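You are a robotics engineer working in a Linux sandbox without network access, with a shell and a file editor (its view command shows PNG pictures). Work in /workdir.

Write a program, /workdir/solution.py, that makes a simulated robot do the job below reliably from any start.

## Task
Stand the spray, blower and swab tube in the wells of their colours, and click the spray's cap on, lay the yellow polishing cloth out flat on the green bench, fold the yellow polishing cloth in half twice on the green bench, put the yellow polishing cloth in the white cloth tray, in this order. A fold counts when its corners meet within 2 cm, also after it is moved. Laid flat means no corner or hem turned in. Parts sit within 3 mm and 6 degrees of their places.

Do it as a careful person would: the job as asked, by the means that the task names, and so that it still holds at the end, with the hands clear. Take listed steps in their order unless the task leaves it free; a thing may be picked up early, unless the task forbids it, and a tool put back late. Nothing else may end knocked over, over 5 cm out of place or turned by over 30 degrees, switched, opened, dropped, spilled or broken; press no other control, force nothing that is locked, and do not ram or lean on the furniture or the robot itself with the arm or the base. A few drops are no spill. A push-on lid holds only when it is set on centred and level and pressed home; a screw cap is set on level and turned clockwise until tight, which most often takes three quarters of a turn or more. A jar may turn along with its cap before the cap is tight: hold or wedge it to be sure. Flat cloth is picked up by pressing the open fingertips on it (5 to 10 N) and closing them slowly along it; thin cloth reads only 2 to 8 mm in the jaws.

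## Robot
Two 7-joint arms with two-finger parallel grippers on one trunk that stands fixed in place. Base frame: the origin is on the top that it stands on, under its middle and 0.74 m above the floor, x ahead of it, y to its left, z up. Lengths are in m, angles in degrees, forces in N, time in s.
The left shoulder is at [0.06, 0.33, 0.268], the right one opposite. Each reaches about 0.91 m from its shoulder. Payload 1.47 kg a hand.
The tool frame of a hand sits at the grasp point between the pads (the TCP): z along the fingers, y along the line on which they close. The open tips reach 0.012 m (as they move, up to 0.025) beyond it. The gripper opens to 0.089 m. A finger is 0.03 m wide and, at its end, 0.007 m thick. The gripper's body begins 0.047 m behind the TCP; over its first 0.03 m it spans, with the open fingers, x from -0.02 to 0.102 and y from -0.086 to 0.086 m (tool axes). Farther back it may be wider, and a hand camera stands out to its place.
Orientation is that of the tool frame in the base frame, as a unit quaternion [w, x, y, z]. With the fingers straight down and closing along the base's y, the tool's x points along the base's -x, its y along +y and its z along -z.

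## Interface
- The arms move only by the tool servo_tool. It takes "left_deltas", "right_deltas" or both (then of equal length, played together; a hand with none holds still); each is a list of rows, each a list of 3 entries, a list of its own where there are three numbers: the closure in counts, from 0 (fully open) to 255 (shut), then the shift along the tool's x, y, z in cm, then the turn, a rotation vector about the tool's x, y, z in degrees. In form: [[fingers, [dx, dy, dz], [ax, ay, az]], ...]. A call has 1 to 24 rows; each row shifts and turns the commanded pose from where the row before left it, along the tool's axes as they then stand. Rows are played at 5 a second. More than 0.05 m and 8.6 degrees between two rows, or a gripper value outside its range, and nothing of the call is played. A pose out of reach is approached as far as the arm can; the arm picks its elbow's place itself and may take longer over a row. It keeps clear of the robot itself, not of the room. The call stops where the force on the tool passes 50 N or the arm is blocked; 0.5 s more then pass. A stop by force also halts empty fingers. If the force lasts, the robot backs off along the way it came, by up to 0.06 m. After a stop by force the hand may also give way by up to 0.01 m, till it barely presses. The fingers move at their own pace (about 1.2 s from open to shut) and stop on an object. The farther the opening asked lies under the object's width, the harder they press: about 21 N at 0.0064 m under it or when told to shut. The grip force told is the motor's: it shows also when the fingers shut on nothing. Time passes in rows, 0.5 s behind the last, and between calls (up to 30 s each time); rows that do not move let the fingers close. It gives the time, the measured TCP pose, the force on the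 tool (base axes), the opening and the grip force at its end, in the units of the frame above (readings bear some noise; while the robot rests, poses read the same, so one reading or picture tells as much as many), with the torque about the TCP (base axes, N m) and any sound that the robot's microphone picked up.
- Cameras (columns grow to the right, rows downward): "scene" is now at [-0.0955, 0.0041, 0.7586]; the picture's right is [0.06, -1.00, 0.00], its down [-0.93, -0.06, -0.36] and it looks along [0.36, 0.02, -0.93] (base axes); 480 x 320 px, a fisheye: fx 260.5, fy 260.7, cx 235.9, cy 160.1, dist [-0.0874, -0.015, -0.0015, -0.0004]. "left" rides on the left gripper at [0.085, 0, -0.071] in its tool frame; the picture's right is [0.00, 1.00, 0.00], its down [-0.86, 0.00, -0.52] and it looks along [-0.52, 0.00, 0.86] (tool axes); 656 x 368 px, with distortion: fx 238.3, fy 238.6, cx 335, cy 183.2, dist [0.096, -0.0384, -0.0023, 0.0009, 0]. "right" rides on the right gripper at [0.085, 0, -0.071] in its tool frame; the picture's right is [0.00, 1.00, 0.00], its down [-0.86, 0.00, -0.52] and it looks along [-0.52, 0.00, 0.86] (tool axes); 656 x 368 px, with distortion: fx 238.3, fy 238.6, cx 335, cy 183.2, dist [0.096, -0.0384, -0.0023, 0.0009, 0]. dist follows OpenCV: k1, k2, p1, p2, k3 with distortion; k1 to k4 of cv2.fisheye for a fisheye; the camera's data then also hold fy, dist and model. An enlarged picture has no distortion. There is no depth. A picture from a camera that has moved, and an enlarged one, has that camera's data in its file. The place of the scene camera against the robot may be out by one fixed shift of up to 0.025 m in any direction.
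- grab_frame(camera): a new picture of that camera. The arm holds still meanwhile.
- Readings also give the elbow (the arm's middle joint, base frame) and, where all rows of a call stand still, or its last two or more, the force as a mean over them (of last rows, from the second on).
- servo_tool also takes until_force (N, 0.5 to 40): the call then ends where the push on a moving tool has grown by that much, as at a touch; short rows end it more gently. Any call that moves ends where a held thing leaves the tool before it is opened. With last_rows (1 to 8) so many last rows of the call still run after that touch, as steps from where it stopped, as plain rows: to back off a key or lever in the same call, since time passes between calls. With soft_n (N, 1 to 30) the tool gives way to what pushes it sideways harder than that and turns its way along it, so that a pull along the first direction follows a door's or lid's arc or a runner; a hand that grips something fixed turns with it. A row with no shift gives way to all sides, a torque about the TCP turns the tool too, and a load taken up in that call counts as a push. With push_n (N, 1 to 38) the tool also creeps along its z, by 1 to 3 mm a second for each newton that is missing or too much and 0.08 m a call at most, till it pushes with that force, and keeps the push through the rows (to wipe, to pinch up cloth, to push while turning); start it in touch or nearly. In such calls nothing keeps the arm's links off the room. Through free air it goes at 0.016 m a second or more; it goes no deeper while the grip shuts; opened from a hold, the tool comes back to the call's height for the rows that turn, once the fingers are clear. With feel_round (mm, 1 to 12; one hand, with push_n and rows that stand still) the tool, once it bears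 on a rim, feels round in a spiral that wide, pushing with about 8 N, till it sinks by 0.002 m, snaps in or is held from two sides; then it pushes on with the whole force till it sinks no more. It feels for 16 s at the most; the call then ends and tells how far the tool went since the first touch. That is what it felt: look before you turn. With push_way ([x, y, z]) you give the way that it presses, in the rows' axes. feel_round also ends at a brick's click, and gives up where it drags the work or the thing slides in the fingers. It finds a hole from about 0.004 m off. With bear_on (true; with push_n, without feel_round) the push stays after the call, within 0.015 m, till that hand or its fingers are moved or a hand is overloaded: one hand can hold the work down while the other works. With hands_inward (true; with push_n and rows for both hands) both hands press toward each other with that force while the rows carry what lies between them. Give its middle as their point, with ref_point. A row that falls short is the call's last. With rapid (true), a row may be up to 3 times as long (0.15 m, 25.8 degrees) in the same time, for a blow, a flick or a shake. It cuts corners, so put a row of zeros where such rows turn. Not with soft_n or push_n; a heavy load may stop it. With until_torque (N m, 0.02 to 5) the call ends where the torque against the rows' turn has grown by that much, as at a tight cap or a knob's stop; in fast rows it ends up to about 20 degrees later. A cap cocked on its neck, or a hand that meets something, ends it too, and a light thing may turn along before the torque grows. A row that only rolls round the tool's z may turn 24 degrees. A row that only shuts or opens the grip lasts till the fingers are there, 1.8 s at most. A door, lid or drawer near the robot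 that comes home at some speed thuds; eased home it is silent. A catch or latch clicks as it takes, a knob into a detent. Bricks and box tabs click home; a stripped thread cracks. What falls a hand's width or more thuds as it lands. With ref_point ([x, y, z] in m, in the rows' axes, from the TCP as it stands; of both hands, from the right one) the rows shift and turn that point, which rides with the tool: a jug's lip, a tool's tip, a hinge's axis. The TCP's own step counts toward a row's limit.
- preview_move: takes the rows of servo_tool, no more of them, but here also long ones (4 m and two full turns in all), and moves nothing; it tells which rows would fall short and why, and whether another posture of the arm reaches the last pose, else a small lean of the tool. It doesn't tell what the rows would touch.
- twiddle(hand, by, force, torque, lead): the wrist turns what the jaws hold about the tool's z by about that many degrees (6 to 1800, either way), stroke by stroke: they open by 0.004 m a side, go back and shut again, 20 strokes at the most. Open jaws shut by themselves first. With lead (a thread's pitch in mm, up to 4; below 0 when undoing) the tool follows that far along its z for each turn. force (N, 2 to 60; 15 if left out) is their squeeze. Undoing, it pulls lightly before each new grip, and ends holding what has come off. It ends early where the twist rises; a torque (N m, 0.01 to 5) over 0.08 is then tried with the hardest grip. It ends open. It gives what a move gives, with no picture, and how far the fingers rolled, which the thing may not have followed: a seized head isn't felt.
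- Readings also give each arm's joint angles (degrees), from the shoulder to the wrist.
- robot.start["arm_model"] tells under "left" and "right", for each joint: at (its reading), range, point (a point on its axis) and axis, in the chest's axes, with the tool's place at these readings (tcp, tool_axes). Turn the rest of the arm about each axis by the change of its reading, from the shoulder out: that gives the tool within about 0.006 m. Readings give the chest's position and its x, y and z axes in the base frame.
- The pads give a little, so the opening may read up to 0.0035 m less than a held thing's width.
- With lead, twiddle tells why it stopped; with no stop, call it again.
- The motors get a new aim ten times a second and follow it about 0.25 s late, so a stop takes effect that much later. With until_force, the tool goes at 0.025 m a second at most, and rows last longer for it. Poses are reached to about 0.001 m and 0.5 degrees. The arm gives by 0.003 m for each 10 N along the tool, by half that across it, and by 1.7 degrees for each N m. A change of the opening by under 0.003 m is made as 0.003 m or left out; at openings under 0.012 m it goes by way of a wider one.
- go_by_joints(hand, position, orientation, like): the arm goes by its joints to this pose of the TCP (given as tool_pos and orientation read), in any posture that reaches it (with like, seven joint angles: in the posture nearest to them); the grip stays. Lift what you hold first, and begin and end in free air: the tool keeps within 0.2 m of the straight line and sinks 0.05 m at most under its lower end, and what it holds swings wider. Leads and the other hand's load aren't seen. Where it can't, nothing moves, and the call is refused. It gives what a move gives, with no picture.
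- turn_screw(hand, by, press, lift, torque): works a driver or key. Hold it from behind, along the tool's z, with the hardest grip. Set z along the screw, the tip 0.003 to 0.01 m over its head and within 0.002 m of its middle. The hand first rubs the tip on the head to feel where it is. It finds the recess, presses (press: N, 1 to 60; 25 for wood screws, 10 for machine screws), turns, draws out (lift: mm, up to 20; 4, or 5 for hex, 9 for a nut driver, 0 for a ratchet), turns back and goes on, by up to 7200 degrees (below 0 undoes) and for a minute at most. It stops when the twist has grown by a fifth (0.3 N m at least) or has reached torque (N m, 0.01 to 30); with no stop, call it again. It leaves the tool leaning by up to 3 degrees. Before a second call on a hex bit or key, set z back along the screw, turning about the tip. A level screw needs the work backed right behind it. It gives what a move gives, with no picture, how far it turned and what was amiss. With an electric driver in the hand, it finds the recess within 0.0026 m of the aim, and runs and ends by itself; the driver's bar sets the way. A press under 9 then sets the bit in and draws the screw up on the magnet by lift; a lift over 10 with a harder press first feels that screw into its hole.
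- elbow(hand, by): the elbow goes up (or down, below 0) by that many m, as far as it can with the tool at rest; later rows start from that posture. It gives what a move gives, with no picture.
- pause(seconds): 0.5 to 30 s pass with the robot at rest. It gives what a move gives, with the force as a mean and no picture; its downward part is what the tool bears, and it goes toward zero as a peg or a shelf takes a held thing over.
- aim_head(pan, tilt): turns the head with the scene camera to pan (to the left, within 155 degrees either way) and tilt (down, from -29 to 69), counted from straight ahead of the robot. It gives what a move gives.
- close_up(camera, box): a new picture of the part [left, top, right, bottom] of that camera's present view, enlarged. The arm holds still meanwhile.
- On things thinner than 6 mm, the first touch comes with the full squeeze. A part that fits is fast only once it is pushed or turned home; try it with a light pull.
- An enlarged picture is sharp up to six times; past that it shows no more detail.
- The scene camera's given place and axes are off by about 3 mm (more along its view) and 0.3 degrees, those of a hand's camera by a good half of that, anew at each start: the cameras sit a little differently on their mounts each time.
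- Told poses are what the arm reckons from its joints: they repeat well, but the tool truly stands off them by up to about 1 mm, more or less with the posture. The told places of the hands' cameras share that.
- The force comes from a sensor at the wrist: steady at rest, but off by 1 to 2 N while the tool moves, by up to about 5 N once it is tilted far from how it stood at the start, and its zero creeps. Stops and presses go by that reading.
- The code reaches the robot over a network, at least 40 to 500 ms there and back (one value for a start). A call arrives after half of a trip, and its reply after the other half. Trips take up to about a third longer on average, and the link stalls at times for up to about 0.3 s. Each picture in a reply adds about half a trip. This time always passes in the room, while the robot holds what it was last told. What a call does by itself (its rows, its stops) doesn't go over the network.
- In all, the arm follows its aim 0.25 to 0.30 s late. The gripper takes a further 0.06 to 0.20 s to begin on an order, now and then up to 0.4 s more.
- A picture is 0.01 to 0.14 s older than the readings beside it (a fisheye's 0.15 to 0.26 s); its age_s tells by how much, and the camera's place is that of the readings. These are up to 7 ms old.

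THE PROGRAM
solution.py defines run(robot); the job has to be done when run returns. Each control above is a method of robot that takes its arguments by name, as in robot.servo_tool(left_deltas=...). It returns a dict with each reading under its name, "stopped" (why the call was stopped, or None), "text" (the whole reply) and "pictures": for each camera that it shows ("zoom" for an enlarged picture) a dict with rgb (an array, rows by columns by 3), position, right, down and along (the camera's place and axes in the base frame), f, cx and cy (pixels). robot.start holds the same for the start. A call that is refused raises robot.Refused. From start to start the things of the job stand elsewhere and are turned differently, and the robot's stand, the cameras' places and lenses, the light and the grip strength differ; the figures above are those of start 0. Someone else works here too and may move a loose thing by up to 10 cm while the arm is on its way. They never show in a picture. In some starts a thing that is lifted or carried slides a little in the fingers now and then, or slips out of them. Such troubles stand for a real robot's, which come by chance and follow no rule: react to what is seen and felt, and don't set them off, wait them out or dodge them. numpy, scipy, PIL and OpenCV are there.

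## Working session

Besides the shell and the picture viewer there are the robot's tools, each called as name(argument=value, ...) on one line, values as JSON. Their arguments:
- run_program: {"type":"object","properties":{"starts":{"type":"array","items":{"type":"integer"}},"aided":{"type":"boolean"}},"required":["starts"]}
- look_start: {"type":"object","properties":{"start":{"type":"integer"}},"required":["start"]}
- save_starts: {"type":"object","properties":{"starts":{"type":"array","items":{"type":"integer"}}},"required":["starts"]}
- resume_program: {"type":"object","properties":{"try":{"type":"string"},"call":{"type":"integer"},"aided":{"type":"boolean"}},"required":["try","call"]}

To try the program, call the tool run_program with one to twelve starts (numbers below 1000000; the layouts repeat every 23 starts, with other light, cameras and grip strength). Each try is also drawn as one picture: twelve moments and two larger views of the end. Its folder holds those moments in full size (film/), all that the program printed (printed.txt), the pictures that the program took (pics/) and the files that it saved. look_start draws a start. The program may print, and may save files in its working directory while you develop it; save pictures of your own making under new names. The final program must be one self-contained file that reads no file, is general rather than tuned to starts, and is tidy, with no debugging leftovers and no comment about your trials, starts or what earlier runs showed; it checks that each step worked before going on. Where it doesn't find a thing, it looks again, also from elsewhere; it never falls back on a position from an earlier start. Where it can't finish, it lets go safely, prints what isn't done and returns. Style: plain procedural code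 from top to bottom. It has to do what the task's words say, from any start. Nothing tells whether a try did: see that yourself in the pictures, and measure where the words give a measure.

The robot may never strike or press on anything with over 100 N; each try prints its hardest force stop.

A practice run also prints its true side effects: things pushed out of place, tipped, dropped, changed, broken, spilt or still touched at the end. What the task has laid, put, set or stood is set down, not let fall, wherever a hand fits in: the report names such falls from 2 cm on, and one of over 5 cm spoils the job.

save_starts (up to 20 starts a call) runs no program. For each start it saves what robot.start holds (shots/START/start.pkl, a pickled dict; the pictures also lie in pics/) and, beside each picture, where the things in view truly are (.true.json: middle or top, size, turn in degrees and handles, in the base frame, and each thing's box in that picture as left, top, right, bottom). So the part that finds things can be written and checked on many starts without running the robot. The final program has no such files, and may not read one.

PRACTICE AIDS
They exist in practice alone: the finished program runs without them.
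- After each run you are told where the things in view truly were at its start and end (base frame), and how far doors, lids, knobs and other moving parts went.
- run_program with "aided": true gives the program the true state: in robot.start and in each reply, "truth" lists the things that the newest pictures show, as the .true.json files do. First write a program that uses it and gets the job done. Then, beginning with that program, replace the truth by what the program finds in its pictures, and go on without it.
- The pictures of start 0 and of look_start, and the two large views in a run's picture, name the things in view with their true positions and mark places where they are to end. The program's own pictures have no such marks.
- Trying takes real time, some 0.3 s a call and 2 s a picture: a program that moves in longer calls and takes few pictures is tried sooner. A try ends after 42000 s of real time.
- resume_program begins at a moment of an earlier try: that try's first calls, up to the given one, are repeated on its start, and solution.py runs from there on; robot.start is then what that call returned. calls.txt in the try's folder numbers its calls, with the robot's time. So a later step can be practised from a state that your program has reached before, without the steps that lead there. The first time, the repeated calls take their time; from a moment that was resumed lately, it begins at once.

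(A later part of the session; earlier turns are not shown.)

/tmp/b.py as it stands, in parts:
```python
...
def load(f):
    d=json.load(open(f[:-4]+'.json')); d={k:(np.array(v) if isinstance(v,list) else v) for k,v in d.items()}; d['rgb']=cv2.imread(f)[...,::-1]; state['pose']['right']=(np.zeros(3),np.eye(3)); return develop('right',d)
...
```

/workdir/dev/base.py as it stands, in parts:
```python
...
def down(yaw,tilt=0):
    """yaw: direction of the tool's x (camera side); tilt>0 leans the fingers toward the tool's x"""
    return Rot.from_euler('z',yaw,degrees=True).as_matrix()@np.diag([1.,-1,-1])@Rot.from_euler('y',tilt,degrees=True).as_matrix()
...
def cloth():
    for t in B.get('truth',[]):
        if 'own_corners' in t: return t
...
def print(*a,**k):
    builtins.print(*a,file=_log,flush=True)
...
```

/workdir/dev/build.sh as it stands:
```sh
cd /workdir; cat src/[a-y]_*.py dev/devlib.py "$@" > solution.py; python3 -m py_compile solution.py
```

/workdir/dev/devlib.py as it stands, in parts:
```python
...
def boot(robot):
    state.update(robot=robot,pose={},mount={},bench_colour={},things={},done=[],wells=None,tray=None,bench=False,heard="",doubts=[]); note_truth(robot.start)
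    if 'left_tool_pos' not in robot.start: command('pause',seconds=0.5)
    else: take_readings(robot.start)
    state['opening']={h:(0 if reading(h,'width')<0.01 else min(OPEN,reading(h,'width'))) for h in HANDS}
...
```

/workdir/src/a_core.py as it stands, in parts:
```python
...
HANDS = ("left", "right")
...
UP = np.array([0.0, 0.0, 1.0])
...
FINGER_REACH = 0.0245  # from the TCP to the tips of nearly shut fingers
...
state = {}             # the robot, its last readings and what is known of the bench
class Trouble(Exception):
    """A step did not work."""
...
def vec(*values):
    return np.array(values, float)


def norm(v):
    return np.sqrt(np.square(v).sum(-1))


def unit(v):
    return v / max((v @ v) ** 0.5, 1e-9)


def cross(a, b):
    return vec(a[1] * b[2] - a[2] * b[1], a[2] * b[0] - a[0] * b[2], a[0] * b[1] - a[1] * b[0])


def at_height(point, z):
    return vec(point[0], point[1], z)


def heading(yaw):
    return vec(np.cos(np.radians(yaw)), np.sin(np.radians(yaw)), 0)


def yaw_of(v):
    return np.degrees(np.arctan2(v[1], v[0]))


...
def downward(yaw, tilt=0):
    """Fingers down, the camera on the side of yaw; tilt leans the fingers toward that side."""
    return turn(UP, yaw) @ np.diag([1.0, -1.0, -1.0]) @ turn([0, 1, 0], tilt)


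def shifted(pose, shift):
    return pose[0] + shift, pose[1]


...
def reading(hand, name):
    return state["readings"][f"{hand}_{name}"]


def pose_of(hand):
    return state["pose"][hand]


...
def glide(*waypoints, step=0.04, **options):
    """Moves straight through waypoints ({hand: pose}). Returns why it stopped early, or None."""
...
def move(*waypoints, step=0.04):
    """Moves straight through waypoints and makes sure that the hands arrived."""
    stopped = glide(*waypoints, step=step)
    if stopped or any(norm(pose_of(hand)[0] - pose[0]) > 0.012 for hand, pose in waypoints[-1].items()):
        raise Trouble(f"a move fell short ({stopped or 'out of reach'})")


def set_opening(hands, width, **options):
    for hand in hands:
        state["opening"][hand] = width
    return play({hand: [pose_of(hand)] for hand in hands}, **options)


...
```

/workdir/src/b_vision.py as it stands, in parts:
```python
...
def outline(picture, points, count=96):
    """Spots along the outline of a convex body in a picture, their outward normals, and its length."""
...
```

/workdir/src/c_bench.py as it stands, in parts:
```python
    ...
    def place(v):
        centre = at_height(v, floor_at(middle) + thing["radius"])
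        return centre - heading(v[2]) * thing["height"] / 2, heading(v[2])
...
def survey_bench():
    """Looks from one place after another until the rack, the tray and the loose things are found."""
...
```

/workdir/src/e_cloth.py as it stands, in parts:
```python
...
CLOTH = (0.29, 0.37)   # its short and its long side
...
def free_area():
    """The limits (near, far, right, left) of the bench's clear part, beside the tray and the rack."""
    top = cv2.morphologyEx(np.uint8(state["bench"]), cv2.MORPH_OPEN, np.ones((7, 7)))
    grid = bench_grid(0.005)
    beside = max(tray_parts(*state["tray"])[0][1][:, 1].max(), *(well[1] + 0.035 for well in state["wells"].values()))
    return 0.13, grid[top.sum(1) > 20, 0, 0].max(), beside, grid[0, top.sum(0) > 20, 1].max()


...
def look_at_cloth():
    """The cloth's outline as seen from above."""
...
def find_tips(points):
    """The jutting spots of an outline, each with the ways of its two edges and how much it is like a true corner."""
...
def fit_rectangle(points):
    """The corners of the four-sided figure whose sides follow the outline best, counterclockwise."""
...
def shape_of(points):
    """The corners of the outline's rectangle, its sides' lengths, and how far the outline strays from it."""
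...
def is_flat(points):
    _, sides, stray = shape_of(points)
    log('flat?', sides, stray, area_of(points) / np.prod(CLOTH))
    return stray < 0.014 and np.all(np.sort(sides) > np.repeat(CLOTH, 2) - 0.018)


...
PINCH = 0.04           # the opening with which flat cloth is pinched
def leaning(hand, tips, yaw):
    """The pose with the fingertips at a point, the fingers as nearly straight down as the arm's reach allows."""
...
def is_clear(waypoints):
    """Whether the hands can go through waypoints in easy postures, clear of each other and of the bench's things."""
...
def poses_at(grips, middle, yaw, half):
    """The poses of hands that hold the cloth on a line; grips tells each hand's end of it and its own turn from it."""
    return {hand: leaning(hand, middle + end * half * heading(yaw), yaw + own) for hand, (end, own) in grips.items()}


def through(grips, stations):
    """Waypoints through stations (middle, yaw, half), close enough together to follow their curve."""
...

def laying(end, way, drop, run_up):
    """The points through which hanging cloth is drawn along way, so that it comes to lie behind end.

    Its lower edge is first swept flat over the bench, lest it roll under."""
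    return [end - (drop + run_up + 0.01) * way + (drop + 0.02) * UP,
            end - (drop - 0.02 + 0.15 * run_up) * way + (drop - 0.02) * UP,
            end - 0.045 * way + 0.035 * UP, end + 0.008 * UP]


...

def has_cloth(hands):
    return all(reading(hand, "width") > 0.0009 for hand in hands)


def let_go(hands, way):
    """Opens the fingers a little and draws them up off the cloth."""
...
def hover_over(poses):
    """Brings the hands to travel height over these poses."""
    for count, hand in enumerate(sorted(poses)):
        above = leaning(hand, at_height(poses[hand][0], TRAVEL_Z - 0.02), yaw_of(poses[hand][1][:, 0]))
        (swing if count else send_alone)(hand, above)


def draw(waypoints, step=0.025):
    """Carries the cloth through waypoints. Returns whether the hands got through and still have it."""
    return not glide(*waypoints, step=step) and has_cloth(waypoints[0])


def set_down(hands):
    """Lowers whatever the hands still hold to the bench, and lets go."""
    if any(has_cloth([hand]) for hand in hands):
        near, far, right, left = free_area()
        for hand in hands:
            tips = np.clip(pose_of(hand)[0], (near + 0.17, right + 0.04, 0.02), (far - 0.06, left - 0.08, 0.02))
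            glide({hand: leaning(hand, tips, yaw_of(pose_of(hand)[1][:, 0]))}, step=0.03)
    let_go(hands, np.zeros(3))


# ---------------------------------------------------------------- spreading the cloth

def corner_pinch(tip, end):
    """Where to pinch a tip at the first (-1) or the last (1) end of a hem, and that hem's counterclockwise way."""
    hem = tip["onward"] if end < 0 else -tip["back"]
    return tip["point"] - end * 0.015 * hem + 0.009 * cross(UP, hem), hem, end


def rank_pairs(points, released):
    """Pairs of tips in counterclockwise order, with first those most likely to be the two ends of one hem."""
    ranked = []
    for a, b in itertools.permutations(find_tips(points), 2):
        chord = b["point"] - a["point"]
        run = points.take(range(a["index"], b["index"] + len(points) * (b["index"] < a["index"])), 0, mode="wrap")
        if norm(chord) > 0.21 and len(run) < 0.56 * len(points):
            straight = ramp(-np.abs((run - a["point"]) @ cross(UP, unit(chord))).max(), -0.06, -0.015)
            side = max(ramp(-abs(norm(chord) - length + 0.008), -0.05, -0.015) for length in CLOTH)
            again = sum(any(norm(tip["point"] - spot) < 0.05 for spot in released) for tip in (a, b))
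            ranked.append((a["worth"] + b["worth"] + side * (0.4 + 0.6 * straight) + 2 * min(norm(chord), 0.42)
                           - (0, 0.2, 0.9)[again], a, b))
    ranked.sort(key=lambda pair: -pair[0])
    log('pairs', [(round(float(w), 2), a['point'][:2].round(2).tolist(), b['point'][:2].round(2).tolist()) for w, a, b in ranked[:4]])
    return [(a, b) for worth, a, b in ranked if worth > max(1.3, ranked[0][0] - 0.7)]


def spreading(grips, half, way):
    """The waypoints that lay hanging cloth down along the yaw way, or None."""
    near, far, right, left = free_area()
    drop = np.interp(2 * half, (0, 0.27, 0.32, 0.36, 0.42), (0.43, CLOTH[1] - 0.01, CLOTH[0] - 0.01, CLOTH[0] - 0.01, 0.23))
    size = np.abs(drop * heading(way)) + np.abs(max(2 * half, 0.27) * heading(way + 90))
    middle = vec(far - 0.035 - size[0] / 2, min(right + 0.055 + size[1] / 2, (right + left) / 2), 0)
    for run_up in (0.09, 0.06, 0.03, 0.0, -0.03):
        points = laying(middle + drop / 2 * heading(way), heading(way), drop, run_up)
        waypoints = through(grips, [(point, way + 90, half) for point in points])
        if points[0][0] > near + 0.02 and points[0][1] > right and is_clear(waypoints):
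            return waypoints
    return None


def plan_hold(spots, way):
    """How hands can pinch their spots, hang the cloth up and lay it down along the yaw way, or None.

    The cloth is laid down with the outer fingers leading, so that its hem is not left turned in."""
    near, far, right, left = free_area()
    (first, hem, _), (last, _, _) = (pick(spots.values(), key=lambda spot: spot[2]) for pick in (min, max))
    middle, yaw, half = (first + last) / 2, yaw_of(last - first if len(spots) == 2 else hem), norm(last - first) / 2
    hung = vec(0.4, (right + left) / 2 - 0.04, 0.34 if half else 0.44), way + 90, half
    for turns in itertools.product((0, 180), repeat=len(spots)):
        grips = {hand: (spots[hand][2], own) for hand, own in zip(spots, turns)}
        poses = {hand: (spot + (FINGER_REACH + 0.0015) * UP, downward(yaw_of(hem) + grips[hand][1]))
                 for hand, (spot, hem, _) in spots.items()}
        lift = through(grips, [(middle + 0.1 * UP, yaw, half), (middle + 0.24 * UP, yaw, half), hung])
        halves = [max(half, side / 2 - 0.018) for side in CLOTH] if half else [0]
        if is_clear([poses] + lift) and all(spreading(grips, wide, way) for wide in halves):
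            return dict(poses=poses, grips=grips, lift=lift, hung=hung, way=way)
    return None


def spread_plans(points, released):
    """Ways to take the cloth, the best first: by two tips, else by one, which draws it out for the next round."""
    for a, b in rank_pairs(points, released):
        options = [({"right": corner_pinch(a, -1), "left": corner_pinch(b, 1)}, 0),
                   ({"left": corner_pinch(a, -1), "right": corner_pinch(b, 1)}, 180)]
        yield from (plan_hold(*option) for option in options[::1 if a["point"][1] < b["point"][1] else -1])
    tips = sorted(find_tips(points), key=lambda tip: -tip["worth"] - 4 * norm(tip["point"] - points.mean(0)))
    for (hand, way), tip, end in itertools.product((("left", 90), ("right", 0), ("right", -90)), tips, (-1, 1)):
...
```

View /tmp/m.png

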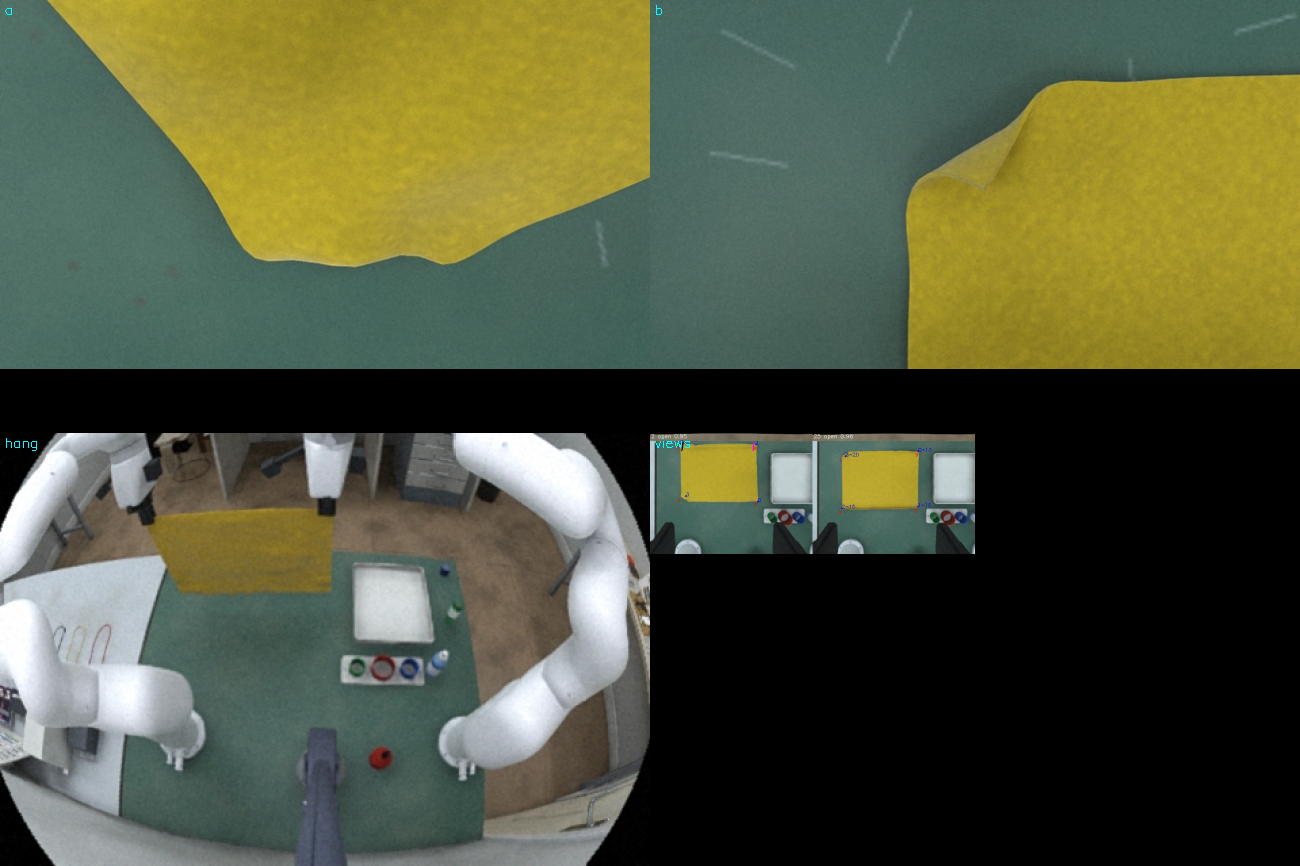

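```bash
cd /workdir
python3 - <<'EOF'
s=open('src/e_cloth.py').read()
a=s.index('def laying'); b=s.index('def has_cloth')
s=s[:a]+'''def laying(grips, half, way, drop, middle):
    """The waypoints that draw hanging cloth along the yaw way till it lies around middle, or None.

    Its lower edge is first swept flat over the bench, lest it roll under."""
    near, _, right, _ = free_area()
    for run_up in (0.09, 0.06, 0.03, 0.0, -0.03):
        profile = ((drop + run_up + 0.01, drop + 0.02), (drop - 0.02 + 0.15 * run_up, drop - 0.02), (0.045, 0.035), (0, 0.008))
        points = [middle + (drop / 2 - behind) * heading(way) + z * UP for behind, z in profile]
        waypoints = through(grips, [(point, way + 90, half) for point in points])
        if points[0][0] > near + 0.02 and points[0][1] > right + half and is_clear(waypoints):
            return waypoints
    return None


def plan_hold(spots, way, hung, lay, halves=()):
    """How hands can pinch their spots, hang the cloth at the point hung and lay it down along the yaw way, or None.

    A spot is (point, way of the held edge, end of that edge); lay(grips, half, way) plans the laying."""
    (first, edge, _), (last, _, _) = (pick(spots.values(), key=lambda spot: spot[2]) for pick in (min, max))
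    middle, yaw, half = (first + last) / 2, yaw_of(last - first if len(spots) == 2 else edge), norm(last - first) / 2
    for turns in itertools.product((0, 180), repeat=len(spots)):
        grips = {hand: (spots[hand][2], own) for hand, own in zip(spots, turns)}
        poses = {hand: (point + (FINGER_REACH + 0.0015) * UP, downward(yaw_of(edge) + grips[hand][1]))
                 for hand, (point, edge, _) in spots.items()}
        lift = through(grips, [(at_height(middle, 0.3 * hung[2]), yaw, half),
                               (at_height(middle, min(hung[2], 0.24)), yaw, half), (hung, way + 90, half)])
        if is_clear([poses] + lift) and all(lay(grips, max(half, wide), way) for wide in halves or [half]):
            return dict(poses=poses, grips=grips, lift=lift, hung=hung, half=half, way=way, lay=lay)
    return None


def pinch(poses, width):
    """Presses the open fingertips on the cloth and shuts them. Returns whether each hand has cloth."""
    for hand in poses:
        state["opening"][hand] = width
    move({hand: shifted(pose, 0.045 * UP) for hand, pose in poses.items()}, step=0.03)
    glide({hand: shifted(pose, 0.012 * UP) for hand, pose in poses.items()}, poses, step=0.008)
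    for hand, pose in poses.items():
        set_opening([hand], 0, push_n=8)
        log('pinched', hand, reading(hand, "width"))
        if not has_cloth([hand]):
            glide({hand: shifted(pose, 0.02 * UP)}, step=0.01)
            set_opening([hand], width + 0.006)
            glide({hand: pose}, step=0.005)
            set_opening([hand], 0, push_n=8)
            log('pinched again', hand, reading(hand, "width"))
    return has_cloth(poses)


'''+s[b:]
a=s.index('def set_down'); b=s.index('# ---------------------------------------------------------------- spreading')
s=s[:a]+'''def set_down(hands):
    """Lowers whatever the hands still hold to the bench, and lets go."""
    near, far, right, left = free_area()
    for hand in hands:
        if has_cloth([hand]) and pose_of(hand)[0][2] > 0.05:
            tips = np.clip(pose_of(hand)[0], (near + 0.17, right + 0.1, 0.02), (far - 0.08, left - 0.1, 0.02))
            glide({hand: leaning(hand, tips, yaw_of(pose_of(hand)[1][:, 0]))}, step=0.03)
    let_go(hands, np.zeros(3))


def stretch(grips, middle, yaw, half):
    """Draws the hands apart till the cloth between them is taut. Returns half their distance then."""
    glide(*(poses_at(grips, middle, yaw, wider) for wider in np.arange(half, 0.24, 0.02)), step=0.01, until_force=2.5)
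    tips = [pose_of(hand)[0] + FINGER_REACH * pose_of(hand)[1][:, 2] for hand in HANDS]
    log('stretched', norm(tips[0] - tips[1]), [reading(hand, "width") for hand in grips])
    return norm(tips[0] - tips[1]) / 2 - 0.004


def hang_and_lay(plan, width=PINCH, taut=False):
    """Carries out a plan to take the cloth up and lay it down. Returns where the hands let it go, if that worked."""
    grips, way, half = plan["grips"], plan["way"], plan["half"]
    hover_over(plan["poses"])
    if pinch(plan["poses"], width) and draw(plan["lift"]):
        waypoints = plan["lay"](grips, stretch(grips, plan["hung"], way + 90, half) if taut and half else half, way)
        if waypoints and has_cloth(grips) and draw(waypoints):
            let_go(grips, heading(way))
            return [at_height(pose[0], 0) for pose in waypoints[-1].values()]
    set_down(grips)
    return []


'''+s[b:]
s=s.replace("""    return tip["point"] - end * 0.015 * hem + 0.009 * cross(UP, hem), hem, end""","""    return tip["point"] - end * OFF_CORNER * hem + 0.013 * cross(UP, hem), hem, end""")
s=s.replace("""def corner_pinch""","""OFF_CORNER = 0.037     # a pinch leaves a crease, which must not lie across a corner


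def corner_pinch""",1)
s=s.replace("norm(chord) > 0.21 and","norm(chord) > 0.23 and")
a=s.index('def spreading')
s=s[:a]+'''def spreading(grips, half, way):
    """The waypoints that lay the whole cloth down along the yaw way, or None."""
    _, far, right, left = free_area()
    width = 2 * (half + OFF_CORNER)
    drop = np.interp(width, (0.1, 0.3, 0.35, 0.4, 0.46), (0.42, CLOTH[1] - 0.01, CLOTH[0] - 0.01, CLOTH[0] - 0.01, 0.23))
    size = np.abs(drop * heading(way)) + np.abs(max(width, 0.3) * heading(way + 90))
    middle = vec(far - 0.04 - size[0] / 2, min(right + 0.04 + size[1] / 2, (right + left) / 2 - 0.01), 0)
    return laying(grips, half, way, drop, middle)


def spread_plans(points, released):
    """Ways to take the cloth, the best first: by two tips, else by one, which draws it out for the next round.

    It is always laid down with the outer fingers leading, so that its hem is not left turned in."""
    _, _, right, left = free_area()
    hung = vec(0.4, (right + left) / 2 - 0.04, 0.34)
    for a, b in rank_pairs(points, released):
        options = [({"right": corner_pinch(a, -1), "left": corner_pinch(b, 1)}, 0),
                   ({"left": corner_pinch(a, -1), "right": corner_pinch(b, 1)}, 180)]
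        for spots, way in options[::1 if a["point"][1] < b["point"][1] else -1]:
            yield plan_hold(spots, way, hung, spreading, [side / 2 - OFF_CORNER for side in CLOTH])
    tips = sorted(find_tips(points), key=lambda tip: -tip["worth"] - 4 * norm(tip["point"] - points.mean(0)))
    for (hand, way), tip, end in itertools.product((("left", 90), ("right", 0), ("right", -90)), tips, (-1, 1)):
        yield plan_hold({hand: corner_pinch(tip, end)}, way, hung + 0.1 * UP, spreading)


def first_plan(plans):
    plan = next(filter(None, plans), None)
    if plan is None:
        raise Trouble("there is no room to take the cloth")
    return plan


def spread_cloth():
    """Lays the cloth out flat. Returns its outline."""
    released = []
    for _ in range(9):
        points = look_at_cloth()
        if is_flat(points):
            return points
        released = hang_and_lay(first_plan(spread_plans(points, released)), taut=True)
    raise Trouble("the cloth could not be laid out flat")


# ---------------------------------------------------------------- folding the cloth

def side_middles(corners):
    return (corners + np.roll(corners, -1, 0)) / 2


def first_fold_plans(corners):
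    """Ways to lift the cloth by both ends of a middle line, so that it hangs folded, and to lay it down so."""
    _, _, right, _ = free_area()
    ends = side_middles(corners)
    for k, way in itertools.product(np.argsort(ends[:, 1] - np.roll(ends[:, 1], 2)), (0, 180)):
        crease, drop = ends[k - 2] - ends[k], norm(ends[k - 1] - ends[k - 3]) / 2
        along = unit(crease) * (1 if way == 0 else -1)
        spots = {"right": (ends[k] + 0.018 * unit(crease), along, -1 if way == 0 else 1),
                 "left": (ends[k - 2] - 0.018 * unit(crease), along, 1 if way == 0 else -1)}
        middle = vec(state["tray"][0] + 0.02, right + 0.05 + norm(crease) / 2, 0)
        yield plan_hold(spots, way, at_height(middle, drop + 0.03),
                        lambda grips, half, way: laying(grips, half, way, drop, middle))


def second_fold_plans(corners):
    """Ways to lift the folded cloth by its middle with one hand, and to lay it down folded again beside the tray."""
    _, _, right, _ = free_area()
    ends = side_middles(corners)
    k = np.argmin(norm(ends - np.roll(ends, 2, 0)))
    drop = norm(ends[k - 1] - ends[k - 3]) / 2
    middle = vec(state["tray"][0], right + 0.05 + drop / 2, 0)
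    for hand, sign in itertools.product(HANDS, (1, -1)):
        edge = sign * unit(ends[k - 2] - ends[k])
        if edge[0] > -0.5:
            yield plan_hold({hand: (ends.mean(0), edge, 0)}, -90, at_height(ends.mean(0), drop + 0.03),
                            lambda grips, half, way: laying(grips, half, way, drop, middle))


def fold_cloth(points):
    corners = fit_rectangle(points)
    hang_and_lay(first_plan(first_fold_plans(corners)))
    points = look_at_cloth()
    corners, sides, stray = shape_of(points)
    log('fold 1', sides, stray)
    hang_and_lay(first_plan(second_fold_plans(corners)), 0.045)
    points = look_at_cloth()
    corners, sides, stray = shape_of(points)
    log('fold 2', sides, stray)
    return points
'''
open('src/e_cloth.py','w').write(s)
EOF
python3 dev/heaptest.py | grep -v pairs | cut -c1-220 | paste - -
cat > dev/e16.py <<'EOF'
def run(robot):
    boot(robot)
    try:
        survey_bench(); pts=spread_cloth(); log('FLAT'); fold_cloth(pts)
    except Trouble as t: log('TROUBLE',t); print(t)
EOF
sh dev/build.sh dev/clothlog.py dev/e16.py
cat > /tmp/f.py <<'EOF'
exec(open('/workdir/dev/off.py').read())
def log(*a): pass
for run,i in (('022_start2',-1),('022_start7',-1),('022_start19',-1),('022_start19',3)):
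    o=pickle.load(open(f'runs/{run}/out.pkl','rb')); state.update(o['state']); pts=o['shots'][i]['pts']
    c=fit_rectangle(pts); p=first_plan(first_fold_plans(c)); print(p['grips'],p['way'],{h:v[0] for h,v in p['poses'].items()})
    w=p['lay'](p['grips'],p['half'],p['way']); print([x['left'][0].round(2).tolist() for x in w])
    m=at_height(p['hung'],0); d=p['hung'][2]-.03; h=p['half']+.018
    c=m+vec([d/2,h,0],[-d/2,h,0],[-d/2,-h,0],[d/2,-h,0]); p=first_plan(second_fold_plans(c)); print(p['grips'],p['poses'].keys())
    w=p['lay'](p['grips'],p['half'],p['way']); print([list(x.values())[0][0].round(2).tolist() for x in w])
EOF
python3 /tmp/f.py
```

```text
1 [0.21 0.05 0.  ] [ 0.13  0.6  -0.04  0.49]	    plan 0 {'left': (-1, 180)} 90 0.0
2 [0.21 0.   0.  ] [ 0.13  0.6  -0.09  0.44]	    plan 2 {'left': (-1, 180)} 90 0.1
6 [0.21 0.   0.  ] [ 0.13  0.6  -0.09  0.44]	    plan 0 {'left': (-1, 180)} 90 0.0
7 [ 0.16 -0.05  0.  ] [ 0.13  0.56 -0.14  0.39]	    plan 2 {'left': (-1, 180)} 90 0.1
9 [0.16 0.   0.  ] [ 0.13  0.56 -0.09  0.44]	    plan 1 {'left': (1, 180)} 90 0.1
12 [0.21 0.05 0.  ] [ 0.13  0.6  -0.04  0.49]	    plan 0 {'left': (-1, 180)} 90 0.0
16 [0.21 0.   0.  ] [ 0.13  0.6  -0.09  0.44]	    plan 0 {'left': (-1, 180)} 90 0.0
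17 [0.21 0.   0.  ] [ 0.13   0.595 -0.09   0.44 ]	    plan 0 {'left': (-1, 180)} 90 0.0
18 [ 0.21 -0.05  0.  ] [ 0.13   0.595 -0.14   0.39 ]	    plan 0 {'left': (-1, 180)} 90 0.0
19 [0.21 0.05 0.  ] [ 0.13  0.6  -0.04  0.49]	    plan 3 {'left': (1, 180)} 90 0.1
21 [0.21 0.   0.  ] [ 0.13  0.6  -0.09  0.44]	    plan 1 {'left': (1, 180)} 90 0.1
22 [0.21 0.   0.  ] [ 0.13   0.6   -0.09   0.445]	    plan 0 {'left': (-1, 180)} 90 0.0
{'right': (-1, 0), 'left': (1, 0)} 0 {'right': array([ 0.4398, -0.0285,  0.026 ]), 'left': array([0.4522, 0.3112, 0.026 ])}
[[0.29, 0.32, 0.19], [0.33, 0.32, 0.17], [0.38, 0.32, 0.15], [0.43, 0.32, 0.1], [0.48, 0.32, 0.06], [0.52, 0.32, 0.03]]
{'left': (0, 0)} dict_keys(['left'])
[[0.43, 0.25, 0.23], [0.43, 0.2, 0.21], [0.43, 0.14, 0.19], [0.43, 0.1, 0.15], [0.43, 0.05, 0.1], [0.43, 0.01, 0.06], [0.43, -0.04, 0.03]]
{'right': (-1, 0), 'left': (1, 0)} 0 {'right': array([ 0.401 , -0.0879,  0.026 ]), 'left': array([0.3888, 0.2513, 0.026 ])}
[[0.24, 0.26, 0.19], [0.29, 0.27, 0.17], [0.33, 0.27, 0.15], [0.38, 0.27, 0.11], [0.43, 0.27, 0.06], [0.47, 0.27, 0.03]]
{'left': (0, 0)} dict_keys(['left'])
[[0.38, 0.2, 0.23], [0.38, 0.15, 0.21], [0.38, 0.09, 0.19], [0.38, 0.05, 0.15], [0.38, 0.0, 0.1], [0.38, -0.04, 0.06], [0.38, -0.09, 0.03]]
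{'right': (-1, 0), 'left': (1, 0)} 0 {'right': array([0.4197, 0.0067, 0.026 ]), 'left': array([0.4395, 0.3482, 0.026 ])}
[[0.28, 0.37, 0.19], [0.33, 0.37, 0.17], [0.38, 0.37, 0.15], [0.43, 0.37, 0.11], [0.48, 0.37, 0.06], [0.52, 0.37, 0.03]]
{'left': (0, 0)} dict_keys(['left'])
[[0.43, 0.3, 0.23], [0.43, 0.25, 0.21], [0.43, 0.19, 0.19], [0.43, 0.15, 0.15], [0.43, 0.1, 0.1], [0.43, 0.06, 0.06], [0.43, 0.01, 0.03]]
{'right': (-1, 0), 'left': (1, 0)} 0 {'right': array([0.3713, 0.0315, 0.026 ]), 'left': array([0.3681, 0.2914, 0.026 ])}
[[0.27, 0.29, 0.23], [0.32, 0.29, 0.21], [0.36, 0.29, 0.19], [0.41, 0.29, 0.15], [0.45, 0.29, 0.1], [0.5, 0.29, 0.06], [0.54, 0.29, 0.03]]
{'left': (0, 0)} dict_keys(['left'])
[[0.43, 0.26, 0.19], [0.43, 0.21, 0.17], [0.43, 0.15, 0.15], [0.43, 0.1, 0.11], [0.43, 0.06, 0.06], [0.43, 0.01, 0.03]]
```

run_program(starts=[1,6,9,12,16,17,18,21], aided=true)

```text
start 1: the program ran to its end; ended at 207 s after 88 calls; force stops 0; side effects: none; picture: runs/024_start1/film.png
truly, at the start (base frame, m): cleaner spray middle [0.275, -0.362, 0.055], turned 29.0 degrees; dust blower middle [0.118, -0.224, 0.063], turned -90.0 degrees; swab tube middle [0.587, -0.326, 0.045], turned -157.0 degrees; spray cap middle [0.51, -0.358, 0.015], turned -42.0 degrees; yellow polishing cloth middle [0.262, 0.199, 0.02], its own corners [[0.325, 0.157, 0.001], [0.372, 0.218, 0.014], [0.195, 0.275, 0.001], [0.24, 0.071, 0.003]], 23% lying open; green bench top [0.21, 0.05, 0.0], turned 90.0 degrees; white cloth tray top [0.43, -0.17, 0.004], turned 90.0 degrees; white cloth tray middle [0.43, -0.17, 0.013], turned 90.0 degrees
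truly, at the end (base frame, m): cleaner spray middle [0.275, -0.362, 0.055], turned 29.0 degrees; dust blower middle [0.118, -0.224, 0.063], turned -90.0 degrees; swab tube middle [0.587, -0.326, 0.045], turned -157.0 degrees; spray cap middle [0.51, -0.358, 0.015], turned -42.0 degrees; yellow polishing cloth middle [0.426, 0.082, 0.007], its own corners [[0.343, 0.138, 0.001], [0.354, 0.151, 0.001], [0.361, 0.177, 0.001], [0.362, 0.184, 0.005]], 26% lying open; green bench top [0.21, 0.05, 0.0], turned 90.0 degrees; white cloth tray top [0.43, -0.17, 0.004], turned 90.0 degrees; white cloth tray middle [0.43, -0.17, 0.013], turned 90.0 degrees

start 6: the program ran to its end; ended at 226 s after 88 calls; force stops 0; side effects: none; picture: runs/024_start6/film.png
truly, at the start (base frame, m): dust blower middle [0.415, -0.375, 0.063], turned 36.0 degrees; swab tube middle [0.543, -0.376, 0.045], turned 139.0 degrees; spray cap middle [0.154, -0.214, 0.015], turned -44.0 degrees; yellow polishing cloth middle [0.298, 0.138, 0.019], its own corners [[0.346, 0.118, 0.001], [0.392, 0.181, 0.006], [0.191, 0.151, 0.003], [0.254, 0.013, 0.001]], 25% lying open; green bench top [0.21, 0.0, 0.0], turned 90.0 degrees; white cloth tray top [0.43, -0.22, 0.004], turned 90.0 degrees; white cloth tray middle [0.43, -0.22, 0.013], turned 90.0 degrees
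truly, at the end (base frame, m): cleaner spray middle [0.263, -0.387, 0.055], turned 149.0 degrees; dust blower middle [0.415, -0.375, 0.063], turned 36.0 degrees; swab tube middle [0.543, -0.376, 0.045], turned 139.0 degrees; spray cap middle [0.154, -0.214, 0.015], turned -44.0 degrees; yellow polishing cloth middle [0.45, 0.056, 0.011], its own corners [[0.511, 0.125, 0.001], [0.362, 0.104, 0.003], [0.357, 0.134, 0.001], [0.495, 0.182, 0.001]], 30% lying open; green bench top [0.21, 0.0, 0.0], turned 90.0 degrees; white cloth tray top [0.43, -0.22, 0.004], turned 90.0 degrees; white cloth tray middle [0.43, -0.22, 0.013], turned 90.0 degrees

start 9: the program ran to its end; ended at 375 s after 157 calls; force stops 0; side effects: none; picture: runs/024_start9/film.png
truly, at the start (base frame, m): cleaner spray middle [0.203, -0.342, 0.055], turned -89.0 degrees; dust blower middle [0.344, -0.393, 0.063], turned -61.0 degrees; swab tube middle [0.261, -0.39, 0.045], turned -66.0 degrees; spray cap middle [0.014, -0.199, 0.015], turned 40.0 degrees; yellow polishing cloth middle [0.216, 0.13, 0.019], its own corners [[0.243, 0.078, 0.001], [0.318, 0.108, 0.011], [0.146, 0.215, 0.003], [0.12, 0.033, 0.001]], 24% lying open; green bench top [0.16, 0.0, 0.0], turned 90.0 degrees; white cloth tray top [0.38, -0.22, 0.004], turned 90.0 degrees; white cloth tray middle [0.38, -0.22, 0.013], turned 90.0 degrees; door lever middle [-0.272, -0.611, 0.281], turned to -0.0 degrees (shut 0.0, open 40.0); door middle [-0.272, -0.9, 0.259], turned to 0.0 degrees (shut 0.0, open 100.0)
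truly, at the end (base frame, m): cleaner spray middle [0.203, -0.342, 0.055], turned -89.0 degrees; dust blower middle [0.344, -0.393, 0.063], turned -61.0 degrees; swab tube middle [0.261, -0.39, 0.045], turned -66.0 degrees; spray cap middle [0.014, -0.199, 0.015], turned 40.0 degrees; yellow polishing cloth middle [0.401, 0.136, 0.004], its own corners [[0.538, 0.322, 0.001], [0.295, 0.319, 0.001], [0.254, -0.05, 0.001], [0.537, -0.049, 0.002]], 90% lying open; green bench top [0.16, 0.0, 0.0], turned 90.0 degrees; white cloth tray top [0.38, -0.22, 0.004], turned 90.0 degrees; white cloth tray middle [0.38, -0.22, 0.013], turned 90.0 degrees
truly, parts that move: door lever turns from 0 (shut) to 40 (open) degrees: -0 at the start, -0 to -0 on the way, -0 at the end; door turns from 0 (shut) to 100 (open) degrees: 0 at the start, 0 to 0 on the way, 0 at the end
the cloth could not be laid out flat

start 12: the program ran to its end; ended at 415 s after 162 calls; force stops 0; side effects: none; picture: runs/024_start12/film.png
truly, at the start (base frame, m): cleaner spray middle [0.241, -0.262, 0.055], turned 45.0 degrees; dust blower middle [0.027, -0.126, 0.063], turned -64.0 degrees; swab tube middle [0.388, -0.328, 0.045], turned 174.0 degrees; spray cap middle [0.553, -0.341, 0.015], turned 82.0 degrees; yellow polishing cloth middle [0.362, 0.184, 0.019], its own corners [[0.398, 0.154, 0.001], [0.467, 0.185, 0.015], [0.318, 0.245, 0.001], [0.305, 0.075, 0.001]], 22% lying open; green bench top [0.21, 0.05, 0.0], turned 90.0 degrees; white cloth tray top [0.43, -0.17, 0.004], turned 90.0 degrees; white cloth tray middle [0.43, -0.17, 0.013], turned 90.0 degrees
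truly, at the end (base frame, m): cleaner spray middle [0.241, -0.262, 0.055], turned 45.0 degrees; dust blower middle [0.027, -0.126, 0.063], turned -64.0 degrees; swab tube middle [0.388, -0.328, 0.045], turned 174.0 degrees; spray cap middle [0.553, -0.341, 0.015], turned 82.0 degrees; yellow polishing cloth middle [0.363, 0.14, 0.002], its own corners [[0.183, 0.288, 0.003], [0.177, 0.007, 0.001], [0.548, -0.007, 0.012], [0.522, 0.248, 0.001]], 95% lying open; green bench top [0.21, 0.05, 0.0], turned 90.0 degrees; white cloth tray top [0.43, -0.17, 0.004], turned 90.0 degrees; white cloth tray middle [0.43, -0.17, 0.013], turned 90.0 degrees
the cloth could not be laid out flat

start 16: the program ran to its end; ended at 171 s after 73 calls; force stops 0; side effects: none; picture: runs/024_start16/film.png
truly, at the start (base frame, m): dust blower middle [0.412, -0.403, 0.063], turned 159.0 degrees; swab tube middle [0.547, -0.364, 0.045], turned -180.0 degrees; spray cap middle [0.135, -0.233, 0.015], turned 34.0 degrees; yellow polishing cloth middle [0.25, 0.196, 0.018], its own corners [[0.31, 0.188, 0.001], [0.35, 0.252, 0.005], [0.159, 0.234, 0.001], [0.27, 0.066, 0.002]], 25% lying open; green bench top [0.21, 0.0, 0.0], turned 90.0 degrees; white cloth tray top [0.43, -0.22, 0.004], turned 90.0 degrees; white cloth tray middle [0.43, -0.22, 0.013], turned 90.0 degrees
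truly, at the end (base frame, m): cleaner spray middle [0.203, -0.364, 0.055], turned -45.0 degrees; dust blower middle [0.412, -0.403, 0.063], turned 159.0 degrees; swab tube middle [0.547, -0.364, 0.045], turned -180.0 degrees; spray cap middle [0.135, -0.233, 0.015], turned 34.0 degrees; yellow polishing cloth middle [0.451, 0.067, 0.008], its own corners [[0.357, 0.124, 0.001], [0.493, 0.126, 0.002], [0.552, 0.188, 0.008], [0.37, 0.134, 0.002]], 30% lying open; green bench top [0.21, 0.0, 0.0], turned 90.0 degrees; white cloth tray top [0.43, -0.22, 0.004], turned 90.0 degrees; white cloth tray middle [0.43, -0.22, 0.013], turned 90.0 degrees

start 17: the program ran to its end; ended at 375 s after 159 calls; force stops 0; side effects: none; picture: runs/024_start17/film.png
truly, at the start (base frame, m): cleaner spray middle [0.101, -0.21, 0.055], turned 106.0 degrees; dust blower middle [0.357, -0.373, 0.063], turned 86.0 degrees; swab tube middle [0.201, -0.371, 0.045], turned -9.0 degrees; spray cap middle [0.261, -0.353, 0.015], turned 5.0 degrees; yellow polishing cloth middle [0.283, 0.134, 0.019], its own corners [[0.352, 0.101, 0.001], [0.394, 0.172, 0.011], [0.196, 0.188, 0.002], [0.257, 0.045, 0.001]], 24% lying open; green bench top [0.21, 0.0, 0.0], turned 90.0 degrees; white cloth tray top [0.43, -0.22, 0.004], turned 90.0 degrees; white cloth tray middle [0.43, -0.22, 0.013], turned 90.0 degrees
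truly, at the end (base frame, m): cleaner spray middle [0.101, -0.21, 0.055], turned 106.0 degrees; dust blower middle [0.357, -0.373, 0.063], turned 86.0 degrees; swab tube middle [0.201, -0.371, 0.045], turned -9.0 degrees; spray cap middle [0.261, -0.353, 0.015], turned 5.0 degrees; yellow polishing cloth middle [0.447, 0.125, 0.002], its own corners [[0.298, -0.06, 0.001], [0.587, -0.041, 0.001], [0.591, 0.305, 0.004], [0.302, 0.313, 0.001]], 97% lying open; green bench top [0.21, 0.0, 0.0], turned 90.0 degrees; white cloth tray top [0.43, -0.22, 0.004], turned 90.0 degrees; white cloth tray middle [0.43, -0.22, 0.013], turned 90.0 degrees
the cloth could not be laid out flat

start 18: the program ran to its end; ended at 206 s after 87 calls; force stops 0; side effects: none; picture: runs/024_start18/film.png
truly, at the start (base frame, m): cleaner spray middle [0.188, -0.338, 0.055], turned -24.0 degrees; dust blower middle [0.473, -0.451, 0.063], turned -47.0 degrees; swab tube middle [0.31, -0.411, 0.045], turned 64.0 degrees; spray cap middle [0.243, -0.44, 0.015], turned -172.0 degrees; yellow polishing cloth middle [0.316, 0.202, 0.018], its own corners [[0.364, 0.147, 0.001], [0.434, 0.197, 0.01], [0.25, 0.262, 0.014], [0.23, 0.115, 0.001]], 23% lying open; green bench top [0.21, -0.05, 0.0], turned 90.0 degrees; white cloth tray top [0.43, -0.27, 0.004], turned 90.0 degrees; white cloth tray middle [0.43, -0.27, 0.013], turned 90.0 degrees; door lever middle [-0.222, -0.661, 0.281], turned to -0.0 degrees (shut 0.0, open 40.0); door middle [-0.222, -0.95, 0.259], turned to 0.0 degrees (shut 0.0, open 100.0)
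truly, at the end (base frame, m): cleaner spray middle [0.188, -0.338, 0.055], turned -24.0 degrees; dust blower middle [0.473, -0.451, 0.063], turned -47.0 degrees; swab tube middle [0.31, -0.411, 0.045], turned 64.0 degrees; spray cap middle [0.243, -0.44, 0.015], turned -172.0 degrees; yellow polishing cloth middle [0.426, -0.016, 0.005], its own corners [[0.363, 0.081, 0.003], [0.358, 0.083, 0.003], [0.348, 0.05, 0.001], [0.382, 0.063, 0.001]], 28% lying open; green bench top [0.21, -0.05, 0.0], turned 90.0 degrees; white cloth tray top [0.43, -0.27, 0.004], turned 90.0 degrees; white cloth tray middle [0.43, -0.27, 0.013], turned 90.0 degrees
truly, parts that move: door lever turns from 0 (shut) to 40 (open) degrees: -0 at the start, -0 to -0 on the way, -0 at the end; door turns from 0 (shut) to 100 (open) degrees: 0 at the start, 0 to 0 on the way, 0 at the end

start 21: the program ran to its end; ended at 197 s after 87 calls; force stops 0; side effects: none; picture: runs/024_start21/film.png
truly, at the start (base frame, m): cleaner spray middle [0.315, -0.373, 0.055], turned -102.0 degrees; dust blower middle [0.145, -0.223, 0.063], turned 19.0 degrees; swab tube middle [0.537, -0.401, 0.045], turned 49.0 degrees; spray cap middle [0.206, -0.355, 0.015], turned -85.0 degrees; yellow polishing cloth middle [0.302, 0.193, 0.016], its own corners [[0.341, 0.164, 0.001], [0.418, 0.191, 0.008], [0.239, 0.26, 0.001], [0.214, 0.093, 0.001]], 24% lying open; green bench top [0.21, 0.0, 0.0], turned 90.0 degrees; white cloth tray top [0.43, -0.22, 0.004], turned 90.0 degrees; white cloth tray middle [0.43, -0.22, 0.013], turned 90.0 degrees
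truly, at the end (base frame, m): cleaner spray middle [0.315, -0.373, 0.055], turned -102.0 degrees; dust blower middle [0.145, -0.223, 0.063], turned 19.0 degrees; swab tube middle [0.537, -0.401, 0.045], turned 49.0 degrees; spray cap middle [0.206, -0.355, 0.015], turned -85.0 degrees; yellow polishing cloth middle [0.446, 0.066, 0.01], its own corners [[0.503, 0.159, 0.004], [0.38, 0.132, 0.001], [0.348, 0.122, 0.008], [0.514, 0.151, 0.003]], 32% lying open; green bench top [0.21, 0.0, 0.0], turned 90.0 degrees; white cloth tray top [0.43, -0.22, 0.004], turned 90.0 degrees; white cloth tray middle [0.43, -0.22, 0.013], turned 90.0 degrees
```

```bash
cd /workdir; cat > dev/views.py <<'EOF'
# usage: views.py out cols scale run:first-last ...   (tiles of views.png, cropped to the cloth area)
import sys,cv2,numpy as np
out,cols,sc=sys.argv[1],int(sys.argv[2]),float(sys.argv[3]); rows=[]
for a in sys.argv[4:]:
    r,_,sel=a.partition(':'); im=cv2.imread(f'/workdir/runs/{r}/views.png')
    t=[im[i:i+300,j:j+400] for i in range(0,im.shape[0],300) for j in range(0,1600,400)]; t=[x for x in t if x.any()]
    if sel: t=eval(f't[{sel}]')
    t=[x[:270,:int(sys.argv[0] and 340)].copy() for x in t]; cv2.putText(t[0],r[4:],(2,262),0,.5,(255,255,255),1)
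    t+=[0*t[0]]*(-len(t)%cols); rows+=[np.hstack(t[i:i+cols]) for i in range(0,len(t),cols)]
cv2.imwrite(out,cv2.resize(np.vstack(rows),None,fx=sc,fy=sc,interpolation=cv2.INTER_AREA))
EOF
python3 dev/views.py /tmp/m.png 6 0.75 024_start{1,6,16,18,21}; python3 dev/views.py /tmp/m2.png 6 0.75 024_start{9,12,17}; for s in 1 6 16 18 21; do sed -n '/FLAT/,$p' runs/024_start$s/log.txt | cut -c1-210; done
```

```text
[61 141s 461r] FLAT
[66 158s 510r] pinched right 0.0051
[67 160s 522r] pinched left 0.0024
[76 179s 599r] cloth open 0.51 top 0.017 [[0.391, 0.01, 0.01], [0.405, 0.009, 0.015], [0.393, 0.38, 0.001], [0.387, 0.385, 0.001]] sides [0.015 0.371 0.008 0.375]
[76 179s 599r] fold 1 [0.1509 0.379  0.1467 0.383 ] 0.007460318150316292
[80 188s 621r] pinched left 0.0032
[88 206s 706r] cloth open 0.26 top 0.024 [[0.343, 0.138, 0.001], [0.354, 0.151, 0.001], [0.361, 0.177, 0.001], [0.362, 0.184, 0.005]] sides [0.017 0.027 0.008 0.05 ]
[88 206s 706r] fold 2 [0.1596 0.1962 0.1525 0.1891] 0.009597697693307344
[61 156s 515r] FLAT
[66 170s 538r] pinched right 0.0023
[67 172s 550r] pinched left 0.0023
[76 194s 625r] cloth open 0.55 top 0.017 [[0.437, -0.043, 0.001], [0.374, -0.038, 0.003], [0.378, 0.335, 0.001], [0.41, 0.317, 0.001]] sides [0.063 0.373 0.037 0.361]
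[76 194s 625r] fold 1 [0.3812 0.1607 0.3787 0.158 ] 0.003855544062485933
[80 206s 664r] pinched left 0.0029
[88 226s 729r] cloth open 0.3 top 0.051 [[0.511, 0.125, 0.001], [0.362, 0.104, 0.003], [0.357, 0.134, 0.001], [0.495, 0.182, 0.001]] sides [0.15  0.03  0.146 0.059]
[88 226s 729r] fold 2 [0.2064 0.2177 0.1904 0.1728] 0.052093407619337374
[46 101s 348r] FLAT
[51 116s 384r] pinched right 0.0037
[52 122s 420r] pinched left 0.0041
[61 142s 495r] cloth open 0.51 top 0.016 [[0.388, -0.044, 0.002], [0.392, -0.037, 0.001], [0.393, 0.335, 0.004], [0.392, 0.332, 0.006]] sides [0.008 0.372 0.004 0.376]
[61 142s 495r] fold 1 [0.3792 0.1504 0.3808 0.148 ] 0.00705766411979025
[65 153s 537r] pinched left 0.0031
[73 171s 608r] cloth open 0.3 top 0.037 [[0.357, 0.124, 0.001], [0.493, 0.126, 0.002], [0.552, 0.188, 0.008], [0.37, 0.134, 0.002]] sides [0.136 0.086 0.19  0.016]
[73 171s 608r] fold 2 [0.1626 0.2306 0.2046 0.1915] 0.020669854172444053
[60 136s 444r] FLAT
[65 148s 468r] pinched right 0.0029
[66 154s 509r] pinched left 0.0029
[75 174s 580r] cloth open 0.5 top 0.014 [[0.391, 0.271, 0.001], [0.389, 0.276, 0.003], [0.387, -0.099, 0.001], [0.398, -0.101, 0.002]] sides [0.006 0.375 0.011 0.372]
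[75 174s 580r] fold 1 [0.1457 0.3769 0.1473 0.3838] 0.008181243466022768
[79 186s 613r] pinched left 0.0048
[87 205s 684r] cloth open 0.28 top 0.025 [[0.363, 0.081, 0.003], [0.358, 0.083, 0.003], [0.348, 0.05, 0.001], [0.382, 0.063, 0.001]] sides [0.005 0.035 0.036 0.026]
[87 205s 684r] fold 2 [0.2026 0.1539 0.2007 0.148 ] 0.007937726150508003
[60 129s 433r] FLAT
[65 145s 479r] pinched right 0.004
[66 147s 496r] pinched left 0.0025
[75 168s 579r] cloth open 0.52 top 0.015 [[0.39, 0.323, 0.001], [0.389, 0.324, 0.002], [0.374, -0.043, 0.001], [0.412, -0.047, 0.007]] sides [0.002 0.367 0.039 0.371]
[75 168s 579r] fold 1 [0.3639 0.1626 0.3877 0.1431] 0.010350156485411734
[79 179s 617r] pinched left 0.0025
[87 197s 675r] cloth open 0.32 top 0.043 [[0.503, 0.159, 0.004], [0.38, 0.132, 0.001], [0.348, 0.122, 0.008], [0.514, 0.151, 0.003]] sides [0.126 0.034 0.169 0.014]
[87 197s 675r] fold 2 [0.1602 0.2256 0.2079 0.2086] 0.04231588922631977
```

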